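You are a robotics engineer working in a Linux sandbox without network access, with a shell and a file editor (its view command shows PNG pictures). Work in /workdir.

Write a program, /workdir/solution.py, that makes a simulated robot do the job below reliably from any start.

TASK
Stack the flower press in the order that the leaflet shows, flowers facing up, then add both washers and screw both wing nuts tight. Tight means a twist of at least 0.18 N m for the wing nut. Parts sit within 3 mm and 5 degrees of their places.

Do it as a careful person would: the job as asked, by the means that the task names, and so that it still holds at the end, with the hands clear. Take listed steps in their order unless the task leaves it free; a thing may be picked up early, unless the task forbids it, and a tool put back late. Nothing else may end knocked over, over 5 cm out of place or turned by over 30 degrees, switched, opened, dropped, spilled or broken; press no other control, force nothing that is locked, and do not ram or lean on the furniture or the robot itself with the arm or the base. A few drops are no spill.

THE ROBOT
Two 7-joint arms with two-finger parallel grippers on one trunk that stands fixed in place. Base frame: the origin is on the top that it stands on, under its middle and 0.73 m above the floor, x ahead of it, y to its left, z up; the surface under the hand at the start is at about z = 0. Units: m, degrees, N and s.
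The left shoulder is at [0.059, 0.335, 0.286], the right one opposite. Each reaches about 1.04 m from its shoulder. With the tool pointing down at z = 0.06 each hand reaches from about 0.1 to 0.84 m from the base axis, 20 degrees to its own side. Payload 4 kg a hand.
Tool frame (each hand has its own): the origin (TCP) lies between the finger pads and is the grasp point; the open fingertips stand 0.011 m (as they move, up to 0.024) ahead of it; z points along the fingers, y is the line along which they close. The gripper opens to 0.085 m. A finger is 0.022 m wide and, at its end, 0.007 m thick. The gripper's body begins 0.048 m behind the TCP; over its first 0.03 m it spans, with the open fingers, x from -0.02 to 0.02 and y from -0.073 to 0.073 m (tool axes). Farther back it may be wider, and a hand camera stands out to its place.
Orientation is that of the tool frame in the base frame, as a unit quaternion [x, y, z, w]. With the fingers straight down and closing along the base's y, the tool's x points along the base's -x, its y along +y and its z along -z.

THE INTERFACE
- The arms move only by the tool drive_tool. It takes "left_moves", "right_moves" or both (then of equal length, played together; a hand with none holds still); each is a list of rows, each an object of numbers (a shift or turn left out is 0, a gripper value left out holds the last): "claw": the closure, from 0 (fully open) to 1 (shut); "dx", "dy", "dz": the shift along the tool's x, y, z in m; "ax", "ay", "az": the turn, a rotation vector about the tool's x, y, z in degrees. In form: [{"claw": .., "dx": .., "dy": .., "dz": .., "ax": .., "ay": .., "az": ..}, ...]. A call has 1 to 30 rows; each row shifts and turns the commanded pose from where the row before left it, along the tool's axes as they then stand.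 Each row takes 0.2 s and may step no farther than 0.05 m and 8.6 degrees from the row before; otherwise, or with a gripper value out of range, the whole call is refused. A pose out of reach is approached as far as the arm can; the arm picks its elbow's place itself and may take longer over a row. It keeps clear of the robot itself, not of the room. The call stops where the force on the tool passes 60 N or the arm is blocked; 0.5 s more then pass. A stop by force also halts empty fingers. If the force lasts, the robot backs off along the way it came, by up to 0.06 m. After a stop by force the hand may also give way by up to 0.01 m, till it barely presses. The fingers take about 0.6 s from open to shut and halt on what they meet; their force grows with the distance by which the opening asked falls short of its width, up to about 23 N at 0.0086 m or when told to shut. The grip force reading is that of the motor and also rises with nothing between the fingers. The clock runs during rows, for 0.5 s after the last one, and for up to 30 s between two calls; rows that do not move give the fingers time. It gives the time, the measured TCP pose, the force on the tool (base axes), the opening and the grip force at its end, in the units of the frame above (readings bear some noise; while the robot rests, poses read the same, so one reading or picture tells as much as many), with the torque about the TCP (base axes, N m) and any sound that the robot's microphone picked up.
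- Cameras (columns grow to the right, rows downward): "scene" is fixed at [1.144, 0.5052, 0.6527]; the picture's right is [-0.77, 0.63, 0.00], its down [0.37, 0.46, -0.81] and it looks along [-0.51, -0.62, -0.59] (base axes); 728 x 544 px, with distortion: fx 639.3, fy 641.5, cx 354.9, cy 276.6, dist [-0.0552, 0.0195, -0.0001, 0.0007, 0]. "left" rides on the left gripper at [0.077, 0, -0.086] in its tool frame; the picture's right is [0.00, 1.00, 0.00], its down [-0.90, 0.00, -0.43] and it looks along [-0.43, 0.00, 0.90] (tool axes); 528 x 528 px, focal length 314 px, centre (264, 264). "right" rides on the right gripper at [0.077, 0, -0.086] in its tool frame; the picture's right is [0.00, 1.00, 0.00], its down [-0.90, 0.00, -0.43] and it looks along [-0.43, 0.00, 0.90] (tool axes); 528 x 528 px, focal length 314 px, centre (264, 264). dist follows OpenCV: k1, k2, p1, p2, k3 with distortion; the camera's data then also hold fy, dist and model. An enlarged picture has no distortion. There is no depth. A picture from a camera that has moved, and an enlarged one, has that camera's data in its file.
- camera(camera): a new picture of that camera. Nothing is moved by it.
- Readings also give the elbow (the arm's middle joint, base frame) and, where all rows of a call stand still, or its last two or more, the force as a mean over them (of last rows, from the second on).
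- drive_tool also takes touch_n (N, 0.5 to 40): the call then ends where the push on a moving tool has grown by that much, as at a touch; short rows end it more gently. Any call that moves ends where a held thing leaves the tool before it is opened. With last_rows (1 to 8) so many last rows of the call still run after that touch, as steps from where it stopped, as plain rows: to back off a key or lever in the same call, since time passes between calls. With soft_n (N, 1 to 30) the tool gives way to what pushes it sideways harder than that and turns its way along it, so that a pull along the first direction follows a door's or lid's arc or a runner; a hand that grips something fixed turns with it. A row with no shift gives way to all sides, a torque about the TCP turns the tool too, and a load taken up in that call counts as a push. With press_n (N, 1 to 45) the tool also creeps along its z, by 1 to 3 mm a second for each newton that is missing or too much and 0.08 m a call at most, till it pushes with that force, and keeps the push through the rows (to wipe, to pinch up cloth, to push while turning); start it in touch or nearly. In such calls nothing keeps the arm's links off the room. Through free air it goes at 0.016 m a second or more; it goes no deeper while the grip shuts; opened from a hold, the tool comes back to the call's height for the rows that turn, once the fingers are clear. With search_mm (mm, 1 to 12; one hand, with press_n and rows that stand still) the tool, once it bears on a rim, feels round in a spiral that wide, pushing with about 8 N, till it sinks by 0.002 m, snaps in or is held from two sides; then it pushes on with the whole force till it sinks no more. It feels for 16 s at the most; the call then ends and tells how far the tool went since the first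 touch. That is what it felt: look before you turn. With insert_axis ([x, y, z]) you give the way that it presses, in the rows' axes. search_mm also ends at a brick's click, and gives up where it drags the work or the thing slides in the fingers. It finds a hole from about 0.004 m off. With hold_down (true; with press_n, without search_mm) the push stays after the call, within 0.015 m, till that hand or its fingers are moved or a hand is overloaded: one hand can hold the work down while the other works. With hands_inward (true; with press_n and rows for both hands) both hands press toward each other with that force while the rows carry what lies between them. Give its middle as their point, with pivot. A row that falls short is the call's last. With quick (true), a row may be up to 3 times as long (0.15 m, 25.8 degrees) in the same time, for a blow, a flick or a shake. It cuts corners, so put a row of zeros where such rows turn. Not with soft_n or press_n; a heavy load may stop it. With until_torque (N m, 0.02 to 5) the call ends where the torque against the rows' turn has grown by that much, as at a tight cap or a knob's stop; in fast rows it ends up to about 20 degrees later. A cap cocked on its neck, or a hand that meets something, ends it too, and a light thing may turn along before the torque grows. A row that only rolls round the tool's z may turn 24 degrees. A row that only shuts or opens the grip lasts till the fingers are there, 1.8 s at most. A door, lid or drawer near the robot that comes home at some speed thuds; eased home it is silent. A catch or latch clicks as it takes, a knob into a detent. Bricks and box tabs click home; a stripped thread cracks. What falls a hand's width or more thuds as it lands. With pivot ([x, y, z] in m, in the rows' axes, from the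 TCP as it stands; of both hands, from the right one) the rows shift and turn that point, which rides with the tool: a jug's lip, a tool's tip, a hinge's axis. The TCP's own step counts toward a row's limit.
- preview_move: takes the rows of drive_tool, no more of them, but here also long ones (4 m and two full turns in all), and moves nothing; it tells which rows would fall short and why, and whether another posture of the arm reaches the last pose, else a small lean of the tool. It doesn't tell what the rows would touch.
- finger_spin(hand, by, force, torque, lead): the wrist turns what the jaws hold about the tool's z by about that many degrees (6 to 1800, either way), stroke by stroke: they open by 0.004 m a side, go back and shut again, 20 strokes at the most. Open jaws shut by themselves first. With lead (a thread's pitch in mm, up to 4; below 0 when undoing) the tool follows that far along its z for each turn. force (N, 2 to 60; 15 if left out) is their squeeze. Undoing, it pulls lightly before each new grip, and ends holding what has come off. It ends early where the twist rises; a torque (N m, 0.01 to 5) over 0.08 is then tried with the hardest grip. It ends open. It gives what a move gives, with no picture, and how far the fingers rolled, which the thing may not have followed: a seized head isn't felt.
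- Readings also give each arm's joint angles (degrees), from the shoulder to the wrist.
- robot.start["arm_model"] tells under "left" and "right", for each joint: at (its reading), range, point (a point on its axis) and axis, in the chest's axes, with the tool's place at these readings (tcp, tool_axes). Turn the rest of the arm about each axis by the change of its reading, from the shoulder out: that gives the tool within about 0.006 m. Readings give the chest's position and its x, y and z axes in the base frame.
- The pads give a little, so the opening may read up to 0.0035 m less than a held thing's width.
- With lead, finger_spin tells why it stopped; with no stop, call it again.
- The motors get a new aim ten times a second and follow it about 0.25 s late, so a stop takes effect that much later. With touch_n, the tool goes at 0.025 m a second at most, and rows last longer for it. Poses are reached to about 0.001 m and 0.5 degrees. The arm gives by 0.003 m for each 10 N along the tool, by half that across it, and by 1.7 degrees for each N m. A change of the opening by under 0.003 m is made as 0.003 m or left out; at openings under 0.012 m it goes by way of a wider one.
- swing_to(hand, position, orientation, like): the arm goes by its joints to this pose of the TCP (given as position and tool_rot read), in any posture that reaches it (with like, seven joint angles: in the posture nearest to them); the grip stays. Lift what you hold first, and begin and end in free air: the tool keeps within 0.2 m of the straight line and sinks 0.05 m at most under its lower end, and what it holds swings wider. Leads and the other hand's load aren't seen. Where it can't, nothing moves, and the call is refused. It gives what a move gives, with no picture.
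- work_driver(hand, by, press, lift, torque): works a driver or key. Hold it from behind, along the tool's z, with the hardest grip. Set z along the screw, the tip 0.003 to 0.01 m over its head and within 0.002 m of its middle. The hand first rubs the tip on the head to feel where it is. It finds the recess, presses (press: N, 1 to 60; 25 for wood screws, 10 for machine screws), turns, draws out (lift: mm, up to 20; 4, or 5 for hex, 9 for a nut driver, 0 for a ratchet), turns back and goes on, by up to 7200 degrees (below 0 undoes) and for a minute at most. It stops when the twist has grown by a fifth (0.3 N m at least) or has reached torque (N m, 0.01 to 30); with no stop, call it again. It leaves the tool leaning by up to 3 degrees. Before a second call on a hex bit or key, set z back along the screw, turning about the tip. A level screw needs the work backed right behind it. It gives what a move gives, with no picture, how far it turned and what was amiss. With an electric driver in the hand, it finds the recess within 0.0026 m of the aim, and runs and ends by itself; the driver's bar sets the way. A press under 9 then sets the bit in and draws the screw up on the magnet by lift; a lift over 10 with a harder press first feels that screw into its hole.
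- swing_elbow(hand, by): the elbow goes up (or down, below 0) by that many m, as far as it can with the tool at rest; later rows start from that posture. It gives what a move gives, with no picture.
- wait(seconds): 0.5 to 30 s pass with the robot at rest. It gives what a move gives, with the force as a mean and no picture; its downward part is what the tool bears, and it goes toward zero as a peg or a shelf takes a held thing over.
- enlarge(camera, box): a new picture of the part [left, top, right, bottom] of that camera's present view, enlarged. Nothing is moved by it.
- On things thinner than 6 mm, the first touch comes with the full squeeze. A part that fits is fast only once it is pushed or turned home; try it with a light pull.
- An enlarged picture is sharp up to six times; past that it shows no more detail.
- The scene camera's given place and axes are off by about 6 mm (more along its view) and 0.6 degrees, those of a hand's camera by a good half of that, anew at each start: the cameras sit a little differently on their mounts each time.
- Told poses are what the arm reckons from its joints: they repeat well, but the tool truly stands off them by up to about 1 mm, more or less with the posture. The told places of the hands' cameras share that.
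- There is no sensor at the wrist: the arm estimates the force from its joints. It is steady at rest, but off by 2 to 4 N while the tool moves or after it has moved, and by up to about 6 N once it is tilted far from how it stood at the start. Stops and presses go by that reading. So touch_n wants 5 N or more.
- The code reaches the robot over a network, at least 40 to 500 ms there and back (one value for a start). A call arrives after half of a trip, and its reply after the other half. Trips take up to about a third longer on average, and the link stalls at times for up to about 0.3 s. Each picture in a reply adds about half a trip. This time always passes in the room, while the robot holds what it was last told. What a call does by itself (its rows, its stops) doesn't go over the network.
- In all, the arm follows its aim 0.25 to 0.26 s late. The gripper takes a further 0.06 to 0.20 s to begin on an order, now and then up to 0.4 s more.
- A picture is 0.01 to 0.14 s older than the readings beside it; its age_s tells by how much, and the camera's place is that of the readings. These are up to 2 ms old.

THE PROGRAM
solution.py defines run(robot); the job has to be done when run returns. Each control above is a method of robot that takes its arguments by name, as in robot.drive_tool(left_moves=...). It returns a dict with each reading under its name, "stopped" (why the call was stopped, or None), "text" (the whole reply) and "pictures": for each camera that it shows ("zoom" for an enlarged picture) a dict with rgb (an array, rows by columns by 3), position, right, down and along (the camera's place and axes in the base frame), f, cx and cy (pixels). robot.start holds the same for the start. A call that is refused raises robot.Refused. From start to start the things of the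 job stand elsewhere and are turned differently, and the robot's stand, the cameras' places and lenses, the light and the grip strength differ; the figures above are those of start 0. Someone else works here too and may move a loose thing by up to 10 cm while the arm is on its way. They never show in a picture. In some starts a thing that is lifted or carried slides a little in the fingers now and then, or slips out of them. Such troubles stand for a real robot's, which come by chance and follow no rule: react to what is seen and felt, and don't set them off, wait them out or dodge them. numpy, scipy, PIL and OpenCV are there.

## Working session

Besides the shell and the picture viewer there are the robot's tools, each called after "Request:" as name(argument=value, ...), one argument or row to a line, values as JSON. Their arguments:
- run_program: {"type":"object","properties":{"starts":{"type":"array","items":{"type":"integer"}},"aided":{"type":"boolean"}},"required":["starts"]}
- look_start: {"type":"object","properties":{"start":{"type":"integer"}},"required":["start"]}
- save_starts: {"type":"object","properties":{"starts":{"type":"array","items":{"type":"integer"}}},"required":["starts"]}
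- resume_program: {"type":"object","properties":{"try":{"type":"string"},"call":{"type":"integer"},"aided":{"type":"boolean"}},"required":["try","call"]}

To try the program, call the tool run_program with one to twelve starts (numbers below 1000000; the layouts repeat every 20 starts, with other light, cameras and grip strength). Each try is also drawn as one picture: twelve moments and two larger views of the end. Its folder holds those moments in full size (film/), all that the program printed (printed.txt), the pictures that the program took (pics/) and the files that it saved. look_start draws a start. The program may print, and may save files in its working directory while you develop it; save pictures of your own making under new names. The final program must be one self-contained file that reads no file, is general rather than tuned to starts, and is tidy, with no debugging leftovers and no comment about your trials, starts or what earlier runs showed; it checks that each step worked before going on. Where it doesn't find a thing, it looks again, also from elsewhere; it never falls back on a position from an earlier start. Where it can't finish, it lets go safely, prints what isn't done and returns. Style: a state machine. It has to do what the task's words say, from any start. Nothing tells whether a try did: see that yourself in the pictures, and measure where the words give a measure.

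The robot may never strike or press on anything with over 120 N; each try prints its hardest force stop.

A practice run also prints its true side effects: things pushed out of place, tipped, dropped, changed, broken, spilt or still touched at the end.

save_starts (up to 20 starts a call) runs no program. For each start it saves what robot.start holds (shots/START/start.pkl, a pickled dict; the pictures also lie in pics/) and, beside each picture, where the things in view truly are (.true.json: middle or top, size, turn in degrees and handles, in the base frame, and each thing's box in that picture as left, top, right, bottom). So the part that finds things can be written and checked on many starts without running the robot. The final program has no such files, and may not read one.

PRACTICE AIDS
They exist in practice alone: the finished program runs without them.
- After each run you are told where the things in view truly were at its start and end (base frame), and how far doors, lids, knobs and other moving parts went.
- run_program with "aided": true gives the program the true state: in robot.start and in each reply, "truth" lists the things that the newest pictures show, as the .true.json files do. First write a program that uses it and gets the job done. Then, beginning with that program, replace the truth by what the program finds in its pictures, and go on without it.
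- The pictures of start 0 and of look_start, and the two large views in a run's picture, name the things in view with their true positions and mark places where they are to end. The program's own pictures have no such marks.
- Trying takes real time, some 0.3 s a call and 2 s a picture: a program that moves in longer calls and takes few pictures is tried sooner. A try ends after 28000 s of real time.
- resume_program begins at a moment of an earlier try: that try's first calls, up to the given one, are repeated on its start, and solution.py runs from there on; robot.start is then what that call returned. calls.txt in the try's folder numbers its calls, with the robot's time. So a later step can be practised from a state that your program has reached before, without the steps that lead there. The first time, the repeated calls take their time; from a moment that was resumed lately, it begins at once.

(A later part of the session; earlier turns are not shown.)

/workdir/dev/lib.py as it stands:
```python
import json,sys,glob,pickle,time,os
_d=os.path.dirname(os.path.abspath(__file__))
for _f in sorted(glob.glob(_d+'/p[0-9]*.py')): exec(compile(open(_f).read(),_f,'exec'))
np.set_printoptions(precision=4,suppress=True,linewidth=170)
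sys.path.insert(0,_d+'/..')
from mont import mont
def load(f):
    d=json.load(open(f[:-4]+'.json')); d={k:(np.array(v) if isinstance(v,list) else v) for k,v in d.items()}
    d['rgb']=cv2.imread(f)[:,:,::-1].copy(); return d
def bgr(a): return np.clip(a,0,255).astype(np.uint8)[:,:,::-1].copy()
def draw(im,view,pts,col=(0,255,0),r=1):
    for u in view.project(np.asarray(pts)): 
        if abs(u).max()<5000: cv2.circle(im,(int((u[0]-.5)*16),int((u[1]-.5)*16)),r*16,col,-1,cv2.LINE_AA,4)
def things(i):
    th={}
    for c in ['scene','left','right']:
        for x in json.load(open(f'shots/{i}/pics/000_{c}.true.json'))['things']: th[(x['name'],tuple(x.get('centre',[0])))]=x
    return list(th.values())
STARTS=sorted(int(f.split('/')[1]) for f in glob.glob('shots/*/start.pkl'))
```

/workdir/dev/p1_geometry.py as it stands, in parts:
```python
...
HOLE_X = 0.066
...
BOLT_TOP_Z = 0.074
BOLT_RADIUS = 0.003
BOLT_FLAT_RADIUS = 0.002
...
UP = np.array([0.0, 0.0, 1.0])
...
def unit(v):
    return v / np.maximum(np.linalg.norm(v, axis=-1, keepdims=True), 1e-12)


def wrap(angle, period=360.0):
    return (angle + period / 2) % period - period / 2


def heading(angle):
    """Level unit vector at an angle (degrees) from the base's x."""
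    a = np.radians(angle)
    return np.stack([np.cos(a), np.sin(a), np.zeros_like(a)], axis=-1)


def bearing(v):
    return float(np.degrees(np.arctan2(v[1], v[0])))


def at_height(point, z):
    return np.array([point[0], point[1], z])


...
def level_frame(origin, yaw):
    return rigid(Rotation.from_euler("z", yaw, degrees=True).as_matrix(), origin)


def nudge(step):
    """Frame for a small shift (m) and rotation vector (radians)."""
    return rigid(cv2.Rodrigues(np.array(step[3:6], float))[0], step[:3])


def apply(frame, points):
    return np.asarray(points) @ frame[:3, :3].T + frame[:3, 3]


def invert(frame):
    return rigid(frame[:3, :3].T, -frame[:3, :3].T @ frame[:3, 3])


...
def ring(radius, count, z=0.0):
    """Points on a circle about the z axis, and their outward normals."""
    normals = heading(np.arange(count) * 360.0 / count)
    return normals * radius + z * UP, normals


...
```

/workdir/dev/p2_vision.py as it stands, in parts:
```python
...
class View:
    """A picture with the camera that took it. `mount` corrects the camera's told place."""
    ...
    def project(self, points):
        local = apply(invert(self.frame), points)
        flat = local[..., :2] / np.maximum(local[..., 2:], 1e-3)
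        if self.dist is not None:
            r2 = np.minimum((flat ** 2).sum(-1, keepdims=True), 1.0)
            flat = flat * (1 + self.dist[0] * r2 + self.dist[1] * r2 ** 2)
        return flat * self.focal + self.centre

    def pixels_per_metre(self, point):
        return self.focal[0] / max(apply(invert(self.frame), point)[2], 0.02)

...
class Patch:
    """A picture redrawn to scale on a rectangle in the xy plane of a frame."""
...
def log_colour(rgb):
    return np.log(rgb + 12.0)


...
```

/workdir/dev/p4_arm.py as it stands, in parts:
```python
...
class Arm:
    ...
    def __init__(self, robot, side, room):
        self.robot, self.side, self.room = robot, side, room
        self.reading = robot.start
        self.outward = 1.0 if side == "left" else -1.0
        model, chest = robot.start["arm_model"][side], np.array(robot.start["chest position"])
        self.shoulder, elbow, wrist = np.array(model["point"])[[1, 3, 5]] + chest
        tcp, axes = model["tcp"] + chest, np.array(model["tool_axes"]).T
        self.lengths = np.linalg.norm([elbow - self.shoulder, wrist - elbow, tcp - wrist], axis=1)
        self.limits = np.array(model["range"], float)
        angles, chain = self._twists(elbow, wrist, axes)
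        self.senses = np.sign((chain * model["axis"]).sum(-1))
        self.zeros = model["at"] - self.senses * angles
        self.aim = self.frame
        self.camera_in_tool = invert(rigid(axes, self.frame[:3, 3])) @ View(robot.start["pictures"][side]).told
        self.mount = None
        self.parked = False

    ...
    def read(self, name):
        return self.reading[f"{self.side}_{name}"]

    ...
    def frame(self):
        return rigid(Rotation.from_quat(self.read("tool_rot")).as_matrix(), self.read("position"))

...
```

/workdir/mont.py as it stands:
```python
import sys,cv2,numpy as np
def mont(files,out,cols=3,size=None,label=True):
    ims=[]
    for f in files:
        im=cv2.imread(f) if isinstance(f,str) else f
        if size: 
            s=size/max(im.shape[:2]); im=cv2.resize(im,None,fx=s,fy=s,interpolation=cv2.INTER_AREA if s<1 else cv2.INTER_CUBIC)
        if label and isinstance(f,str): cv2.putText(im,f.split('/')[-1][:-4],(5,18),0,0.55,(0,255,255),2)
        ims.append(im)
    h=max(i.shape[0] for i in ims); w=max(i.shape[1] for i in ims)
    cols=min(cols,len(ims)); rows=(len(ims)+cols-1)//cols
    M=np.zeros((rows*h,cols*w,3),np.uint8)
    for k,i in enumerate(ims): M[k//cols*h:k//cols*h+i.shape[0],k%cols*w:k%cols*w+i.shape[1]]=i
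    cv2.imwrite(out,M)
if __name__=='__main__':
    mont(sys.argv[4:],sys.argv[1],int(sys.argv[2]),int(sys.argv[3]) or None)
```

```bash
cd /workdir; ls runs/006_start0/pics | grep png | tr '\n' ' '; cd runs/006_start0/pics; python3 ../../../mont.py ../../../v/a.png 6 260 $(ls *.png | sed -n '8,34p')
```

```text
000_left.png 000_right.png 000_scene.png 009_scene.png 010_zoom.png 011_zoom.png 012_zoom.png 015_left.png 016_zoom.png 017_zoom.png 020_left.png 021_zoom.png 022_zoom.png 025_left.png 026_zoom.png 027_zoom.png 030_left.png 032_left.png 037_right.png 038_zoom.png 039_zoom.png 042_right.png 043_zoom.png 044_zoom.png 047_right.png 048_zoom.png 049_zoom.png 052_right.png 053_zoom.png 054_zoom.png 057_right.png 059_right.png 
```

View /workdir/v/a.png

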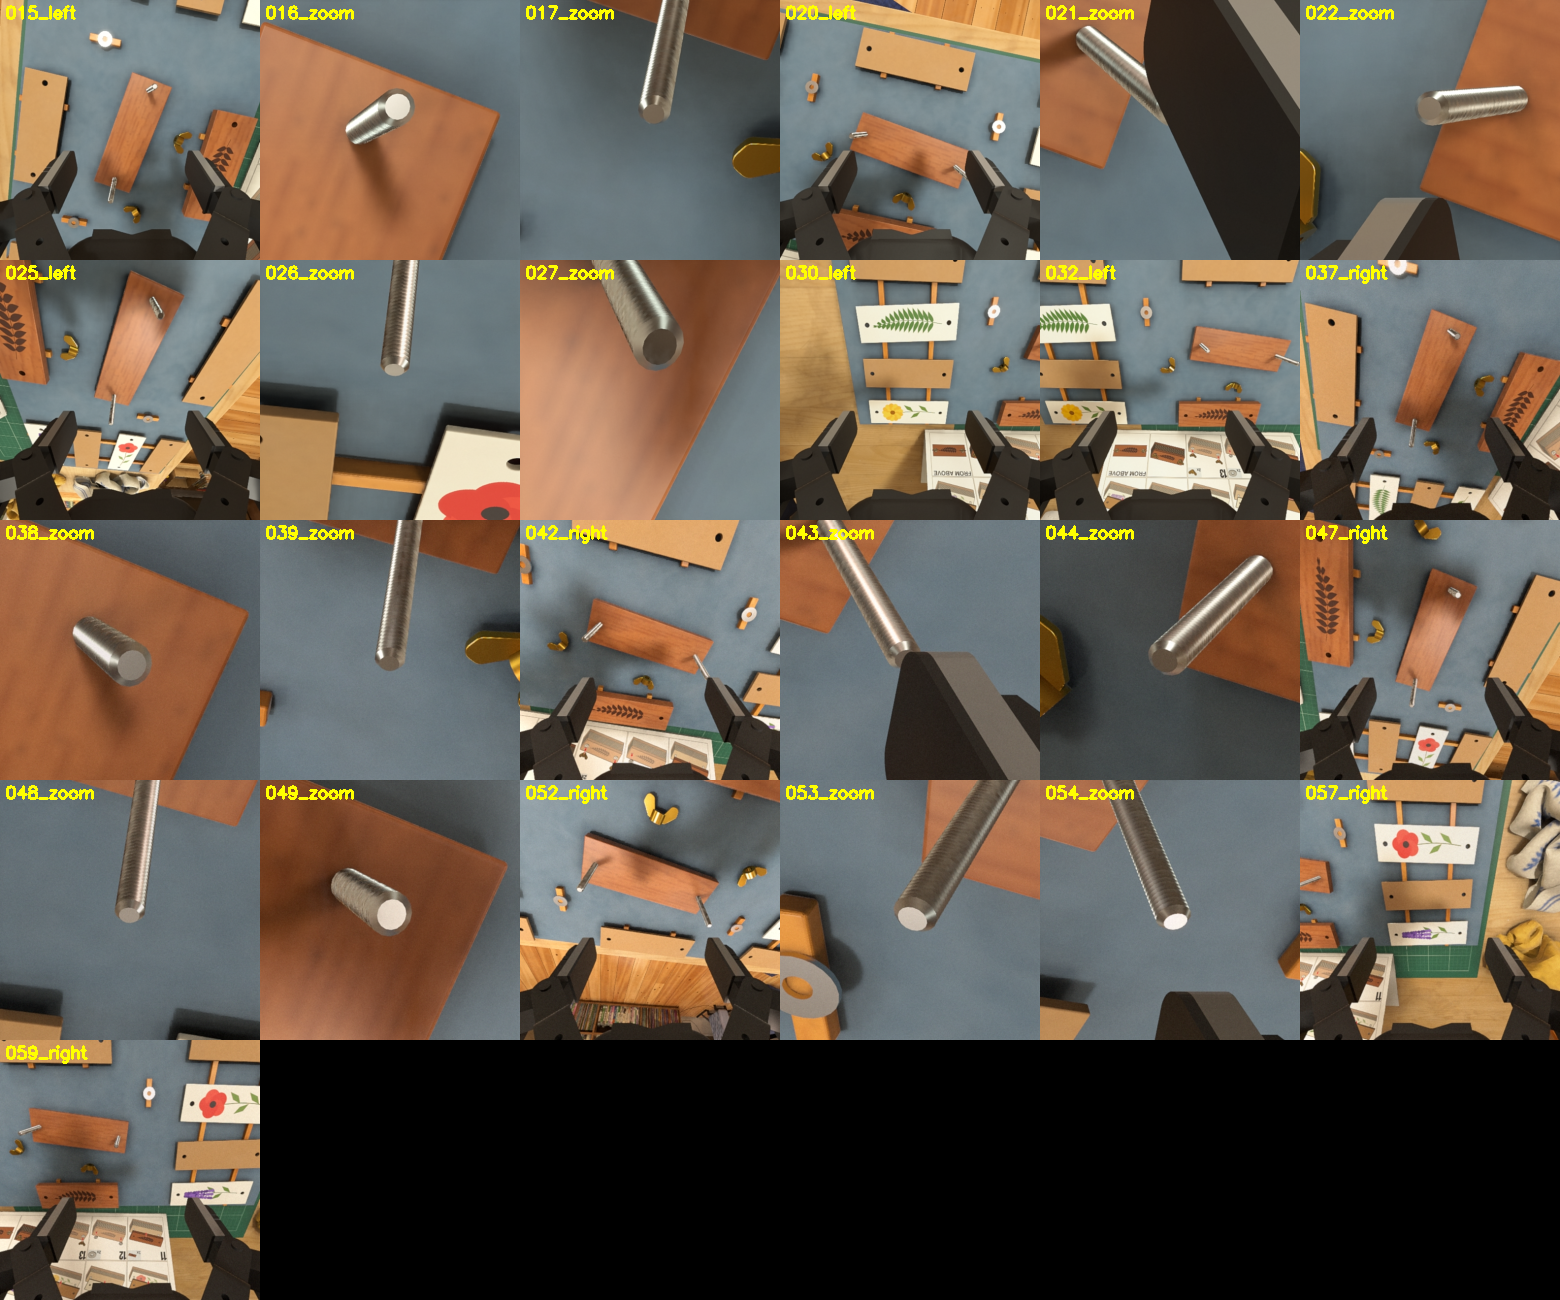

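```bash
cd /workdir; cat > dev/p3_parts.py <<'E'
def edge_directions(patch, floor):
    """Cosine and sine of twice each edge's direction, highest on the crest of clear edges."""
    light = log_colour(patch.rgb)
    gx, gy = (cv2.Sobel(light, cv2.CV_32F, *order, scale=0.125) for order in ((1, 0), (0, 1)))
    xx, xy, yy = (gx * gx).sum(-1), (gx * gy).sum(-1), (gy * gy).sum(-1)
    seen = cv2.erode(patch.seen.astype(np.float32), np.ones((3, 3)))
    weight = seen / (0.6 * (xx + yy) + cv2.GaussianBlur(xx + yy, (0, 0), 3.5) + floor ** 2)
    return (xx - yy) * weight, 2 * xy * weight


def seek(view, outline, frame, radius, pitch, floor=0.008):
    """Slide an outline (points, tangents) in the xy plane of its frame to where edges bear it out best.

    Gives the frame's new origin and a score that is about 1 for a clear match.
    """
    eye = apply(invert(frame), view.frame[:3, 3])
    flat, ahead = ((eye + (p - eye) * (eye[2] / (eye[2] - p[:, 2:])))[:, :2] / pitch
                   for p in (outline[0], outline[0] + 1e-4 * outline[1]))
    half = int(np.abs(flat).max()) + 2
    patch = Patch(view, frame, 2 * [2 * (radius + half * pitch)], pitch)
    tx, ty = unit(ahead - flat).T
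    score = 0.0
    for field, weights in zip(edge_directions(patch, floor), (ty * ty - tx * tx, -2 * tx * ty)):
        kernel = np.zeros((2 * half + 1, 2 * half + 1), np.float32)
        for corner in itertools.product((0, 1), repeat=2):
            cells = np.floor(flat).astype(int) + corner
            np.add.at(kernel, tuple((cells + half).T[::-1]), weights * np.prod(1 - np.abs(flat - cells), axis=1))
        score = score + cv2.filter2D(field, -1, kernel / len(flat))
    score = np.where(np.hypot(patch.x, patch.y) < radius, score, 0.0)
    peak = np.unravel_index(score.argmax(), score.shape)
    crest = np.maximum(score - 0.7 * score[peak], 0) * (np.hypot(patch.x - patch.x[peak], patch.y - patch.y[peak]) < 4 * pitch)
    return (patch.points * crest[..., None]).sum((0, 1)) / max(crest.sum(), 1e-9), float(score[peak])


def circle_outline(*radii):
    points, normals = (np.vstack(part) for part in zip(*[ring(radius, 60) for radius in radii]))
    return points, np.cross(UP, normals)


def bolt_outline(toward_eye):
    """A bolt's flat top, the far side of its chamfer and the upper end of its shank."""
    top, tangents = circle_outline(BOLT_FLAT_RADIUS)
    rim, outward = ring(BOLT_RADIUS, 90, -BOLT_CHAMFER)
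    level = unit(at_height(toward_eye, 0.0))
    far = outward @ level < 0
    flanks = [side * BOLT_RADIUS * np.cross(UP, level) - (BOLT_CHAMFER + depth) * UP
              for side in (1, -1) for depth in np.linspace(0, 0.005, 16)]
    return np.vstack([top, rim[far], flanks]), np.vstack([tangents, np.cross(UP, outward[far]), [UP] * len(flanks)])


def find_bolt(view, guess, radius):
    """The middle of a bolt's top near a guess, or None."""
    guess = at_height(guess, BOLT_TOP_Z)
    place, score = seek(view, bolt_outline(view.frame[:3, 3] - guess), level_frame(guess, 0.0), radius, 0.00012)
    return place, score

E
cat > t.py <<'E'
exec(open('dev/lib.py').read().replace('__file__',"'dev/lib.py'"))
D='runs/006_start0/pics/'
c=np.array([0.627,-0.17,0]); yaw=-98
out=[]
for ch,fr in ((0.001,0.002),(0.0015,0.002),(0.0012,0.002),(0.001,0.0019),(0.001,0.0021),(0.0012,0.0018),(0.0008,0.002)):
  BOLT_CHAMFER=ch; BOLT_FLAT_RADIUS=fr; S=[]
  for n0 in (16,21,26,38,43,48,53):
    for k,s in enumerate((1,-1)):
        p=load(D+'%03d_zoom.png'%(n0+k)); v=View(p); g=c+s*HOLE_X*heading(yaw)
        t=time.time(); pl,sc=find_bolt(v,g,0.009); S.append(sc)
        if (ch,fr)==(0.001,0.002):
            print(n0+k,(pl-g)[:2]*1000,round(sc,2),round(time.time()-t,3))
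            im=bgr(p['rgb']); o=bolt_outline(v.frame[:3,3]-pl)[0]+pl; draw(im,v,o[::3]); u=v.project(pl).astype(int); u=np.clip(u,80,448); f='v/b%d.png'%(n0+k); cv2.imwrite(f,im[u[1]-80:u[1]+80,u[0]-80:u[0]+80]); out.append(f)
  print(ch,fr,np.mean(S),np.round(S,2))
os.system('python3 mont.py v/a.png 5 300 '+' '.join(out))
E
python3 t.py
```

```text
16 [-0.2201 -3.6591] 0.83 0.015
17 [-0.408  -3.1583] 0.7 0.015
21 [7.1828 3.1751] 0.2 0.013
22 [3.3756 0.88  ] 0.68 0.012
26 [-0.1534  6.7866] 0.71 0.021
27 [-0.6884  4.8651] 0.8 0.013
38 [-0.7896  1.8976] 0.94 0.012
39 [-0.596   3.2239] 0.69 0.017
43 [0.0688 2.0363] 0.39 0.016
44 [-1.9868  1.0934] 0.71 0.013
48 [ 0.0392 -1.8645] 0.78 0.015
49 [ 0.4053 -0.408 ] 0.9 0.011
53 [1.7995 0.2711] 0.83 0.015
54 [2.3598 2.5319] 0.62 0.018
0.001 0.002 0.6987847856112889 [0.83 0.7  0.2  0.68 0.71 0.8  0.94 0.69 0.39 0.71 0.78 0.9  0.83 0.62]
0.0015 0.002 0.6769512082849231 [0.84 0.75 0.21 0.64 0.68 0.82 0.95 0.65 0.41 0.69 0.69 0.83 0.79 0.54]
0.0012 0.002 0.7084037512540817 [0.83 0.76 0.2  0.68 0.7  0.81 0.95 0.72 0.41 0.76 0.79 0.86 0.85 0.58]
0.001 0.0019 0.6387466149670737 [0.7  0.68 0.25 0.65 0.69 0.84 0.81 0.68 0.41 0.68 0.7  0.69 0.65 0.51]
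0.001 0.0021 0.6420078192438398 [0.77 0.6  0.21 0.59 0.62 0.62 0.84 0.59 0.39 0.6  0.73 0.9  0.83 0.68]
0.0012 0.0018 0.5391715094447136 [0.52 0.62 0.24 0.54 0.58 0.69 0.61 0.62 0.43 0.57 0.59 0.54 0.53 0.48]
0.0008 0.002 0.6650215813091823 [0.82 0.62 0.2  0.66 0.72 0.78 0.93 0.56 0.38 0.64 0.71 0.92 0.71 0.64]
```

View /workdir/v/a.png

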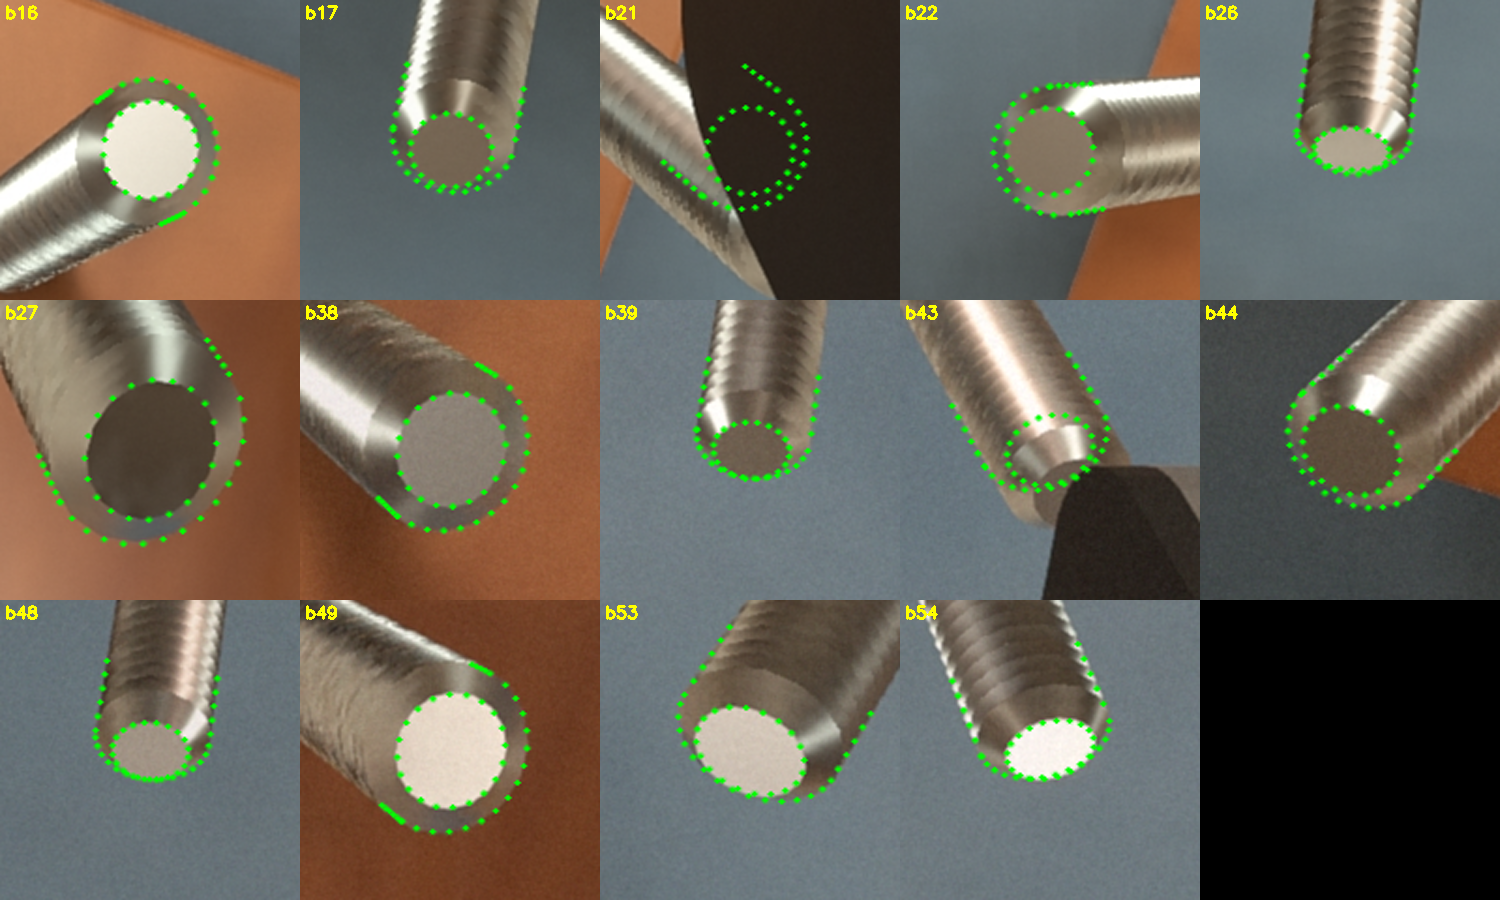

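```bash
cd /workdir; sed -i 's/^BOLT_CHAMFER = .*/BOLT_CHAMFER = 0.0012/' dev/p1_geometry.py; cat > t.py <<'E'
exec(open('dev/lib.py').read().replace('__file__',"'dev/lib.py'"))
def run(D,c,yaw,n0s):
    obs=[]
    for n0 in n0s:
        for k,s in enumerate((1,-1)):
            fs=sorted(glob.glob(D+'*_zoom.png')); f=[f for f in fs if int(f.split('/')[-1][:3])>=n0][k]
            v=View(load(f)); g=c+s*HOLE_X*heading(yaw)
            pl,sc=find_bolt(v,g,0.010)
            if sc>0.48: obs.append((v,s,v.project(pl)))
    sp=np.array([.0035]*3+[np.radians(.35)]*3)
    def res(x,pr=True):
        r=[]
        for v,s,px in obs:
            v.mount=nudge(x[:6]*sp); P=at_height(c+[x[6]*1e-3,x[7]*1e-3,0]+s*HOLE_X*heading(yaw+x[8]),BOLT_TOP_Z)
            r+=list((v.project(P)-px)/v.pixels_per_metre(P)/0.0005)
        return np.array(r+list(x[:6]))
    o=least_squares(res,np.zeros(9)); x=o.x; cov=np.linalg.inv(o.jac.T@o.jac)
    print('mount mm',x[:3]*3.5,'deg',x[3:6]*.35,'base',x[6:],'\n  sd',np.sqrt(np.diag(cov))*np.r_[[3.5]*3,[.35]*3,1,1,1],'\n  res mm',(res(x)[:-6]*.5).round(2))
c=np.array([0.627,-0.17,0])
run('runs/006_start0/pics/',c,-98,(16,21,26)); run('runs/006_start0/pics/',c,-98,(38,43,48,53))
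run('runs/006_start1/pics/',np.array([0.548,0.053,0]),135,(17,22,27,32))
E
python3 t.py
```

```text
mount mm [-0.8315  3.5784  1.2746] deg [-0.0992 -0.031  -0.0004] base [-0.2717  0.6255  0.127 ] 
  sd [0.9048 0.9642 0.7057 0.3084 0.3082 0.3376 0.2439 0.2757 0.3632] 
  res mm [-0.01  0.07  0.07 -0.05 -0.07 -0.07 -0.    0.1  -0.01  0.03]
mount mm [ 0.0321 -1.7204  0.9964] deg [-0.0084 -0.032  -0.0356] base [-0.2012  0.7642 -0.0066] 
  sd [0.9144 0.798  0.5047 0.2693 0.3126 0.3219 0.2066 0.2046 0.388 ] 
  res mm [ 0.    0.06 -0.09  0.12  0.07 -0.01  0.08  0.02 -0.    0.01 -0.01 -0.08 -0.04 -0.15]
mount mm [-2.8552 -0.3971  2.2593] deg [-0.0293 -0.0873 -0.0149] base [-0.8189  0.1049 -0.2952] 
  sd [0.86   0.8131 0.5095 0.2756 0.2944 0.3352 0.2098 0.2003 0.388 ] 
  res mm [ 0.02 -0.   -0.07  0.19  0.2  -0.05 -0.03 -0.11 -0.09 -0.11 -0.04  0.08 -0.05 -0.01]
```

```bash
cd /workdir; python3 mont.py v/a.png 3 600 runs/006_start0/pics/01[012]_zoom.png runs/006_start1/pics/01[012]_zoom.png; python3 - <<'E'
exec(open('dev/lib.py').read().replace('__file__',"'dev/lib.py'"))
for i in STARTS:
    p=load(f'shots/{i}/pics/000_scene.png'); L=[t for t in things(i) if 'leaflet' in t['name']]
    if not L: print(i,'no leaflet'); continue
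    L=L[0]; d=p['position']-L['centre']; n=heading(L['yaw']-90)*np.sin(1.08)+UP*np.cos(1.08)
    print(i,'dist %.2f'%np.linalg.norm(d),'az %.0f'%wrap(bearing(d)-L['yaw']+90),'el %.0f'%np.degrees(np.arcsin(unit(d)[2])),'inc %.0f'%np.degrees(np.arccos(unit(d)@n)),'f %.0f'%p['f'],end=' | ')
E
```

```text
0 dist 1.14 az 39 el 27 inc 35 f 639 | 1 dist 1.10 az -46 el 46 inc 40 f 542 | 2 no leaflet
3 no leaflet
4 dist 1.18 az -33 el 31 inc 29 f 648 | 5 dist 1.12 az -25 el 37 inc 23 f 622 | 6 no leaflet
7 dist 1.17 az -27 el 39 inc 24 f 654 | 8 dist 1.13 az -40 el 38 inc 34 f 595 | 9 dist 1.17 az -32 el 27 inc 28 f 670 | 10 dist 1.18 az -30 el 30 inc 27 f 684 | 11 dist 1.48 az -39 el 39 inc 34 f 695 | 12 dist 1.07 az -44 el 46 inc 39 f 544 | 14 dist 1.20 az -31 el 35 inc 27 f 642 | 15 no leaflet
16 dist 1.12 az -26 el 43 inc 25 f 596 | 17 dist 1.15 az -40 el 35 inc 34 f 606 | 18 no leaflet
19 no leaflet
20 dist 1.12 az -49 el 30 inc 43 f 602 | 21 dist 1.10 az -56 el 29 inc 49 f 604 | 22 no leaflet
23 dist 1.15 az 24 el 40 inc 23 f 664 | 33 no leaflet
36 dist 1.16 az -24 el 34 inc 22 f 654 | 40 dist 1.09 az 38 el 46 inc 35 f 596 | 1002 no leaflet
```

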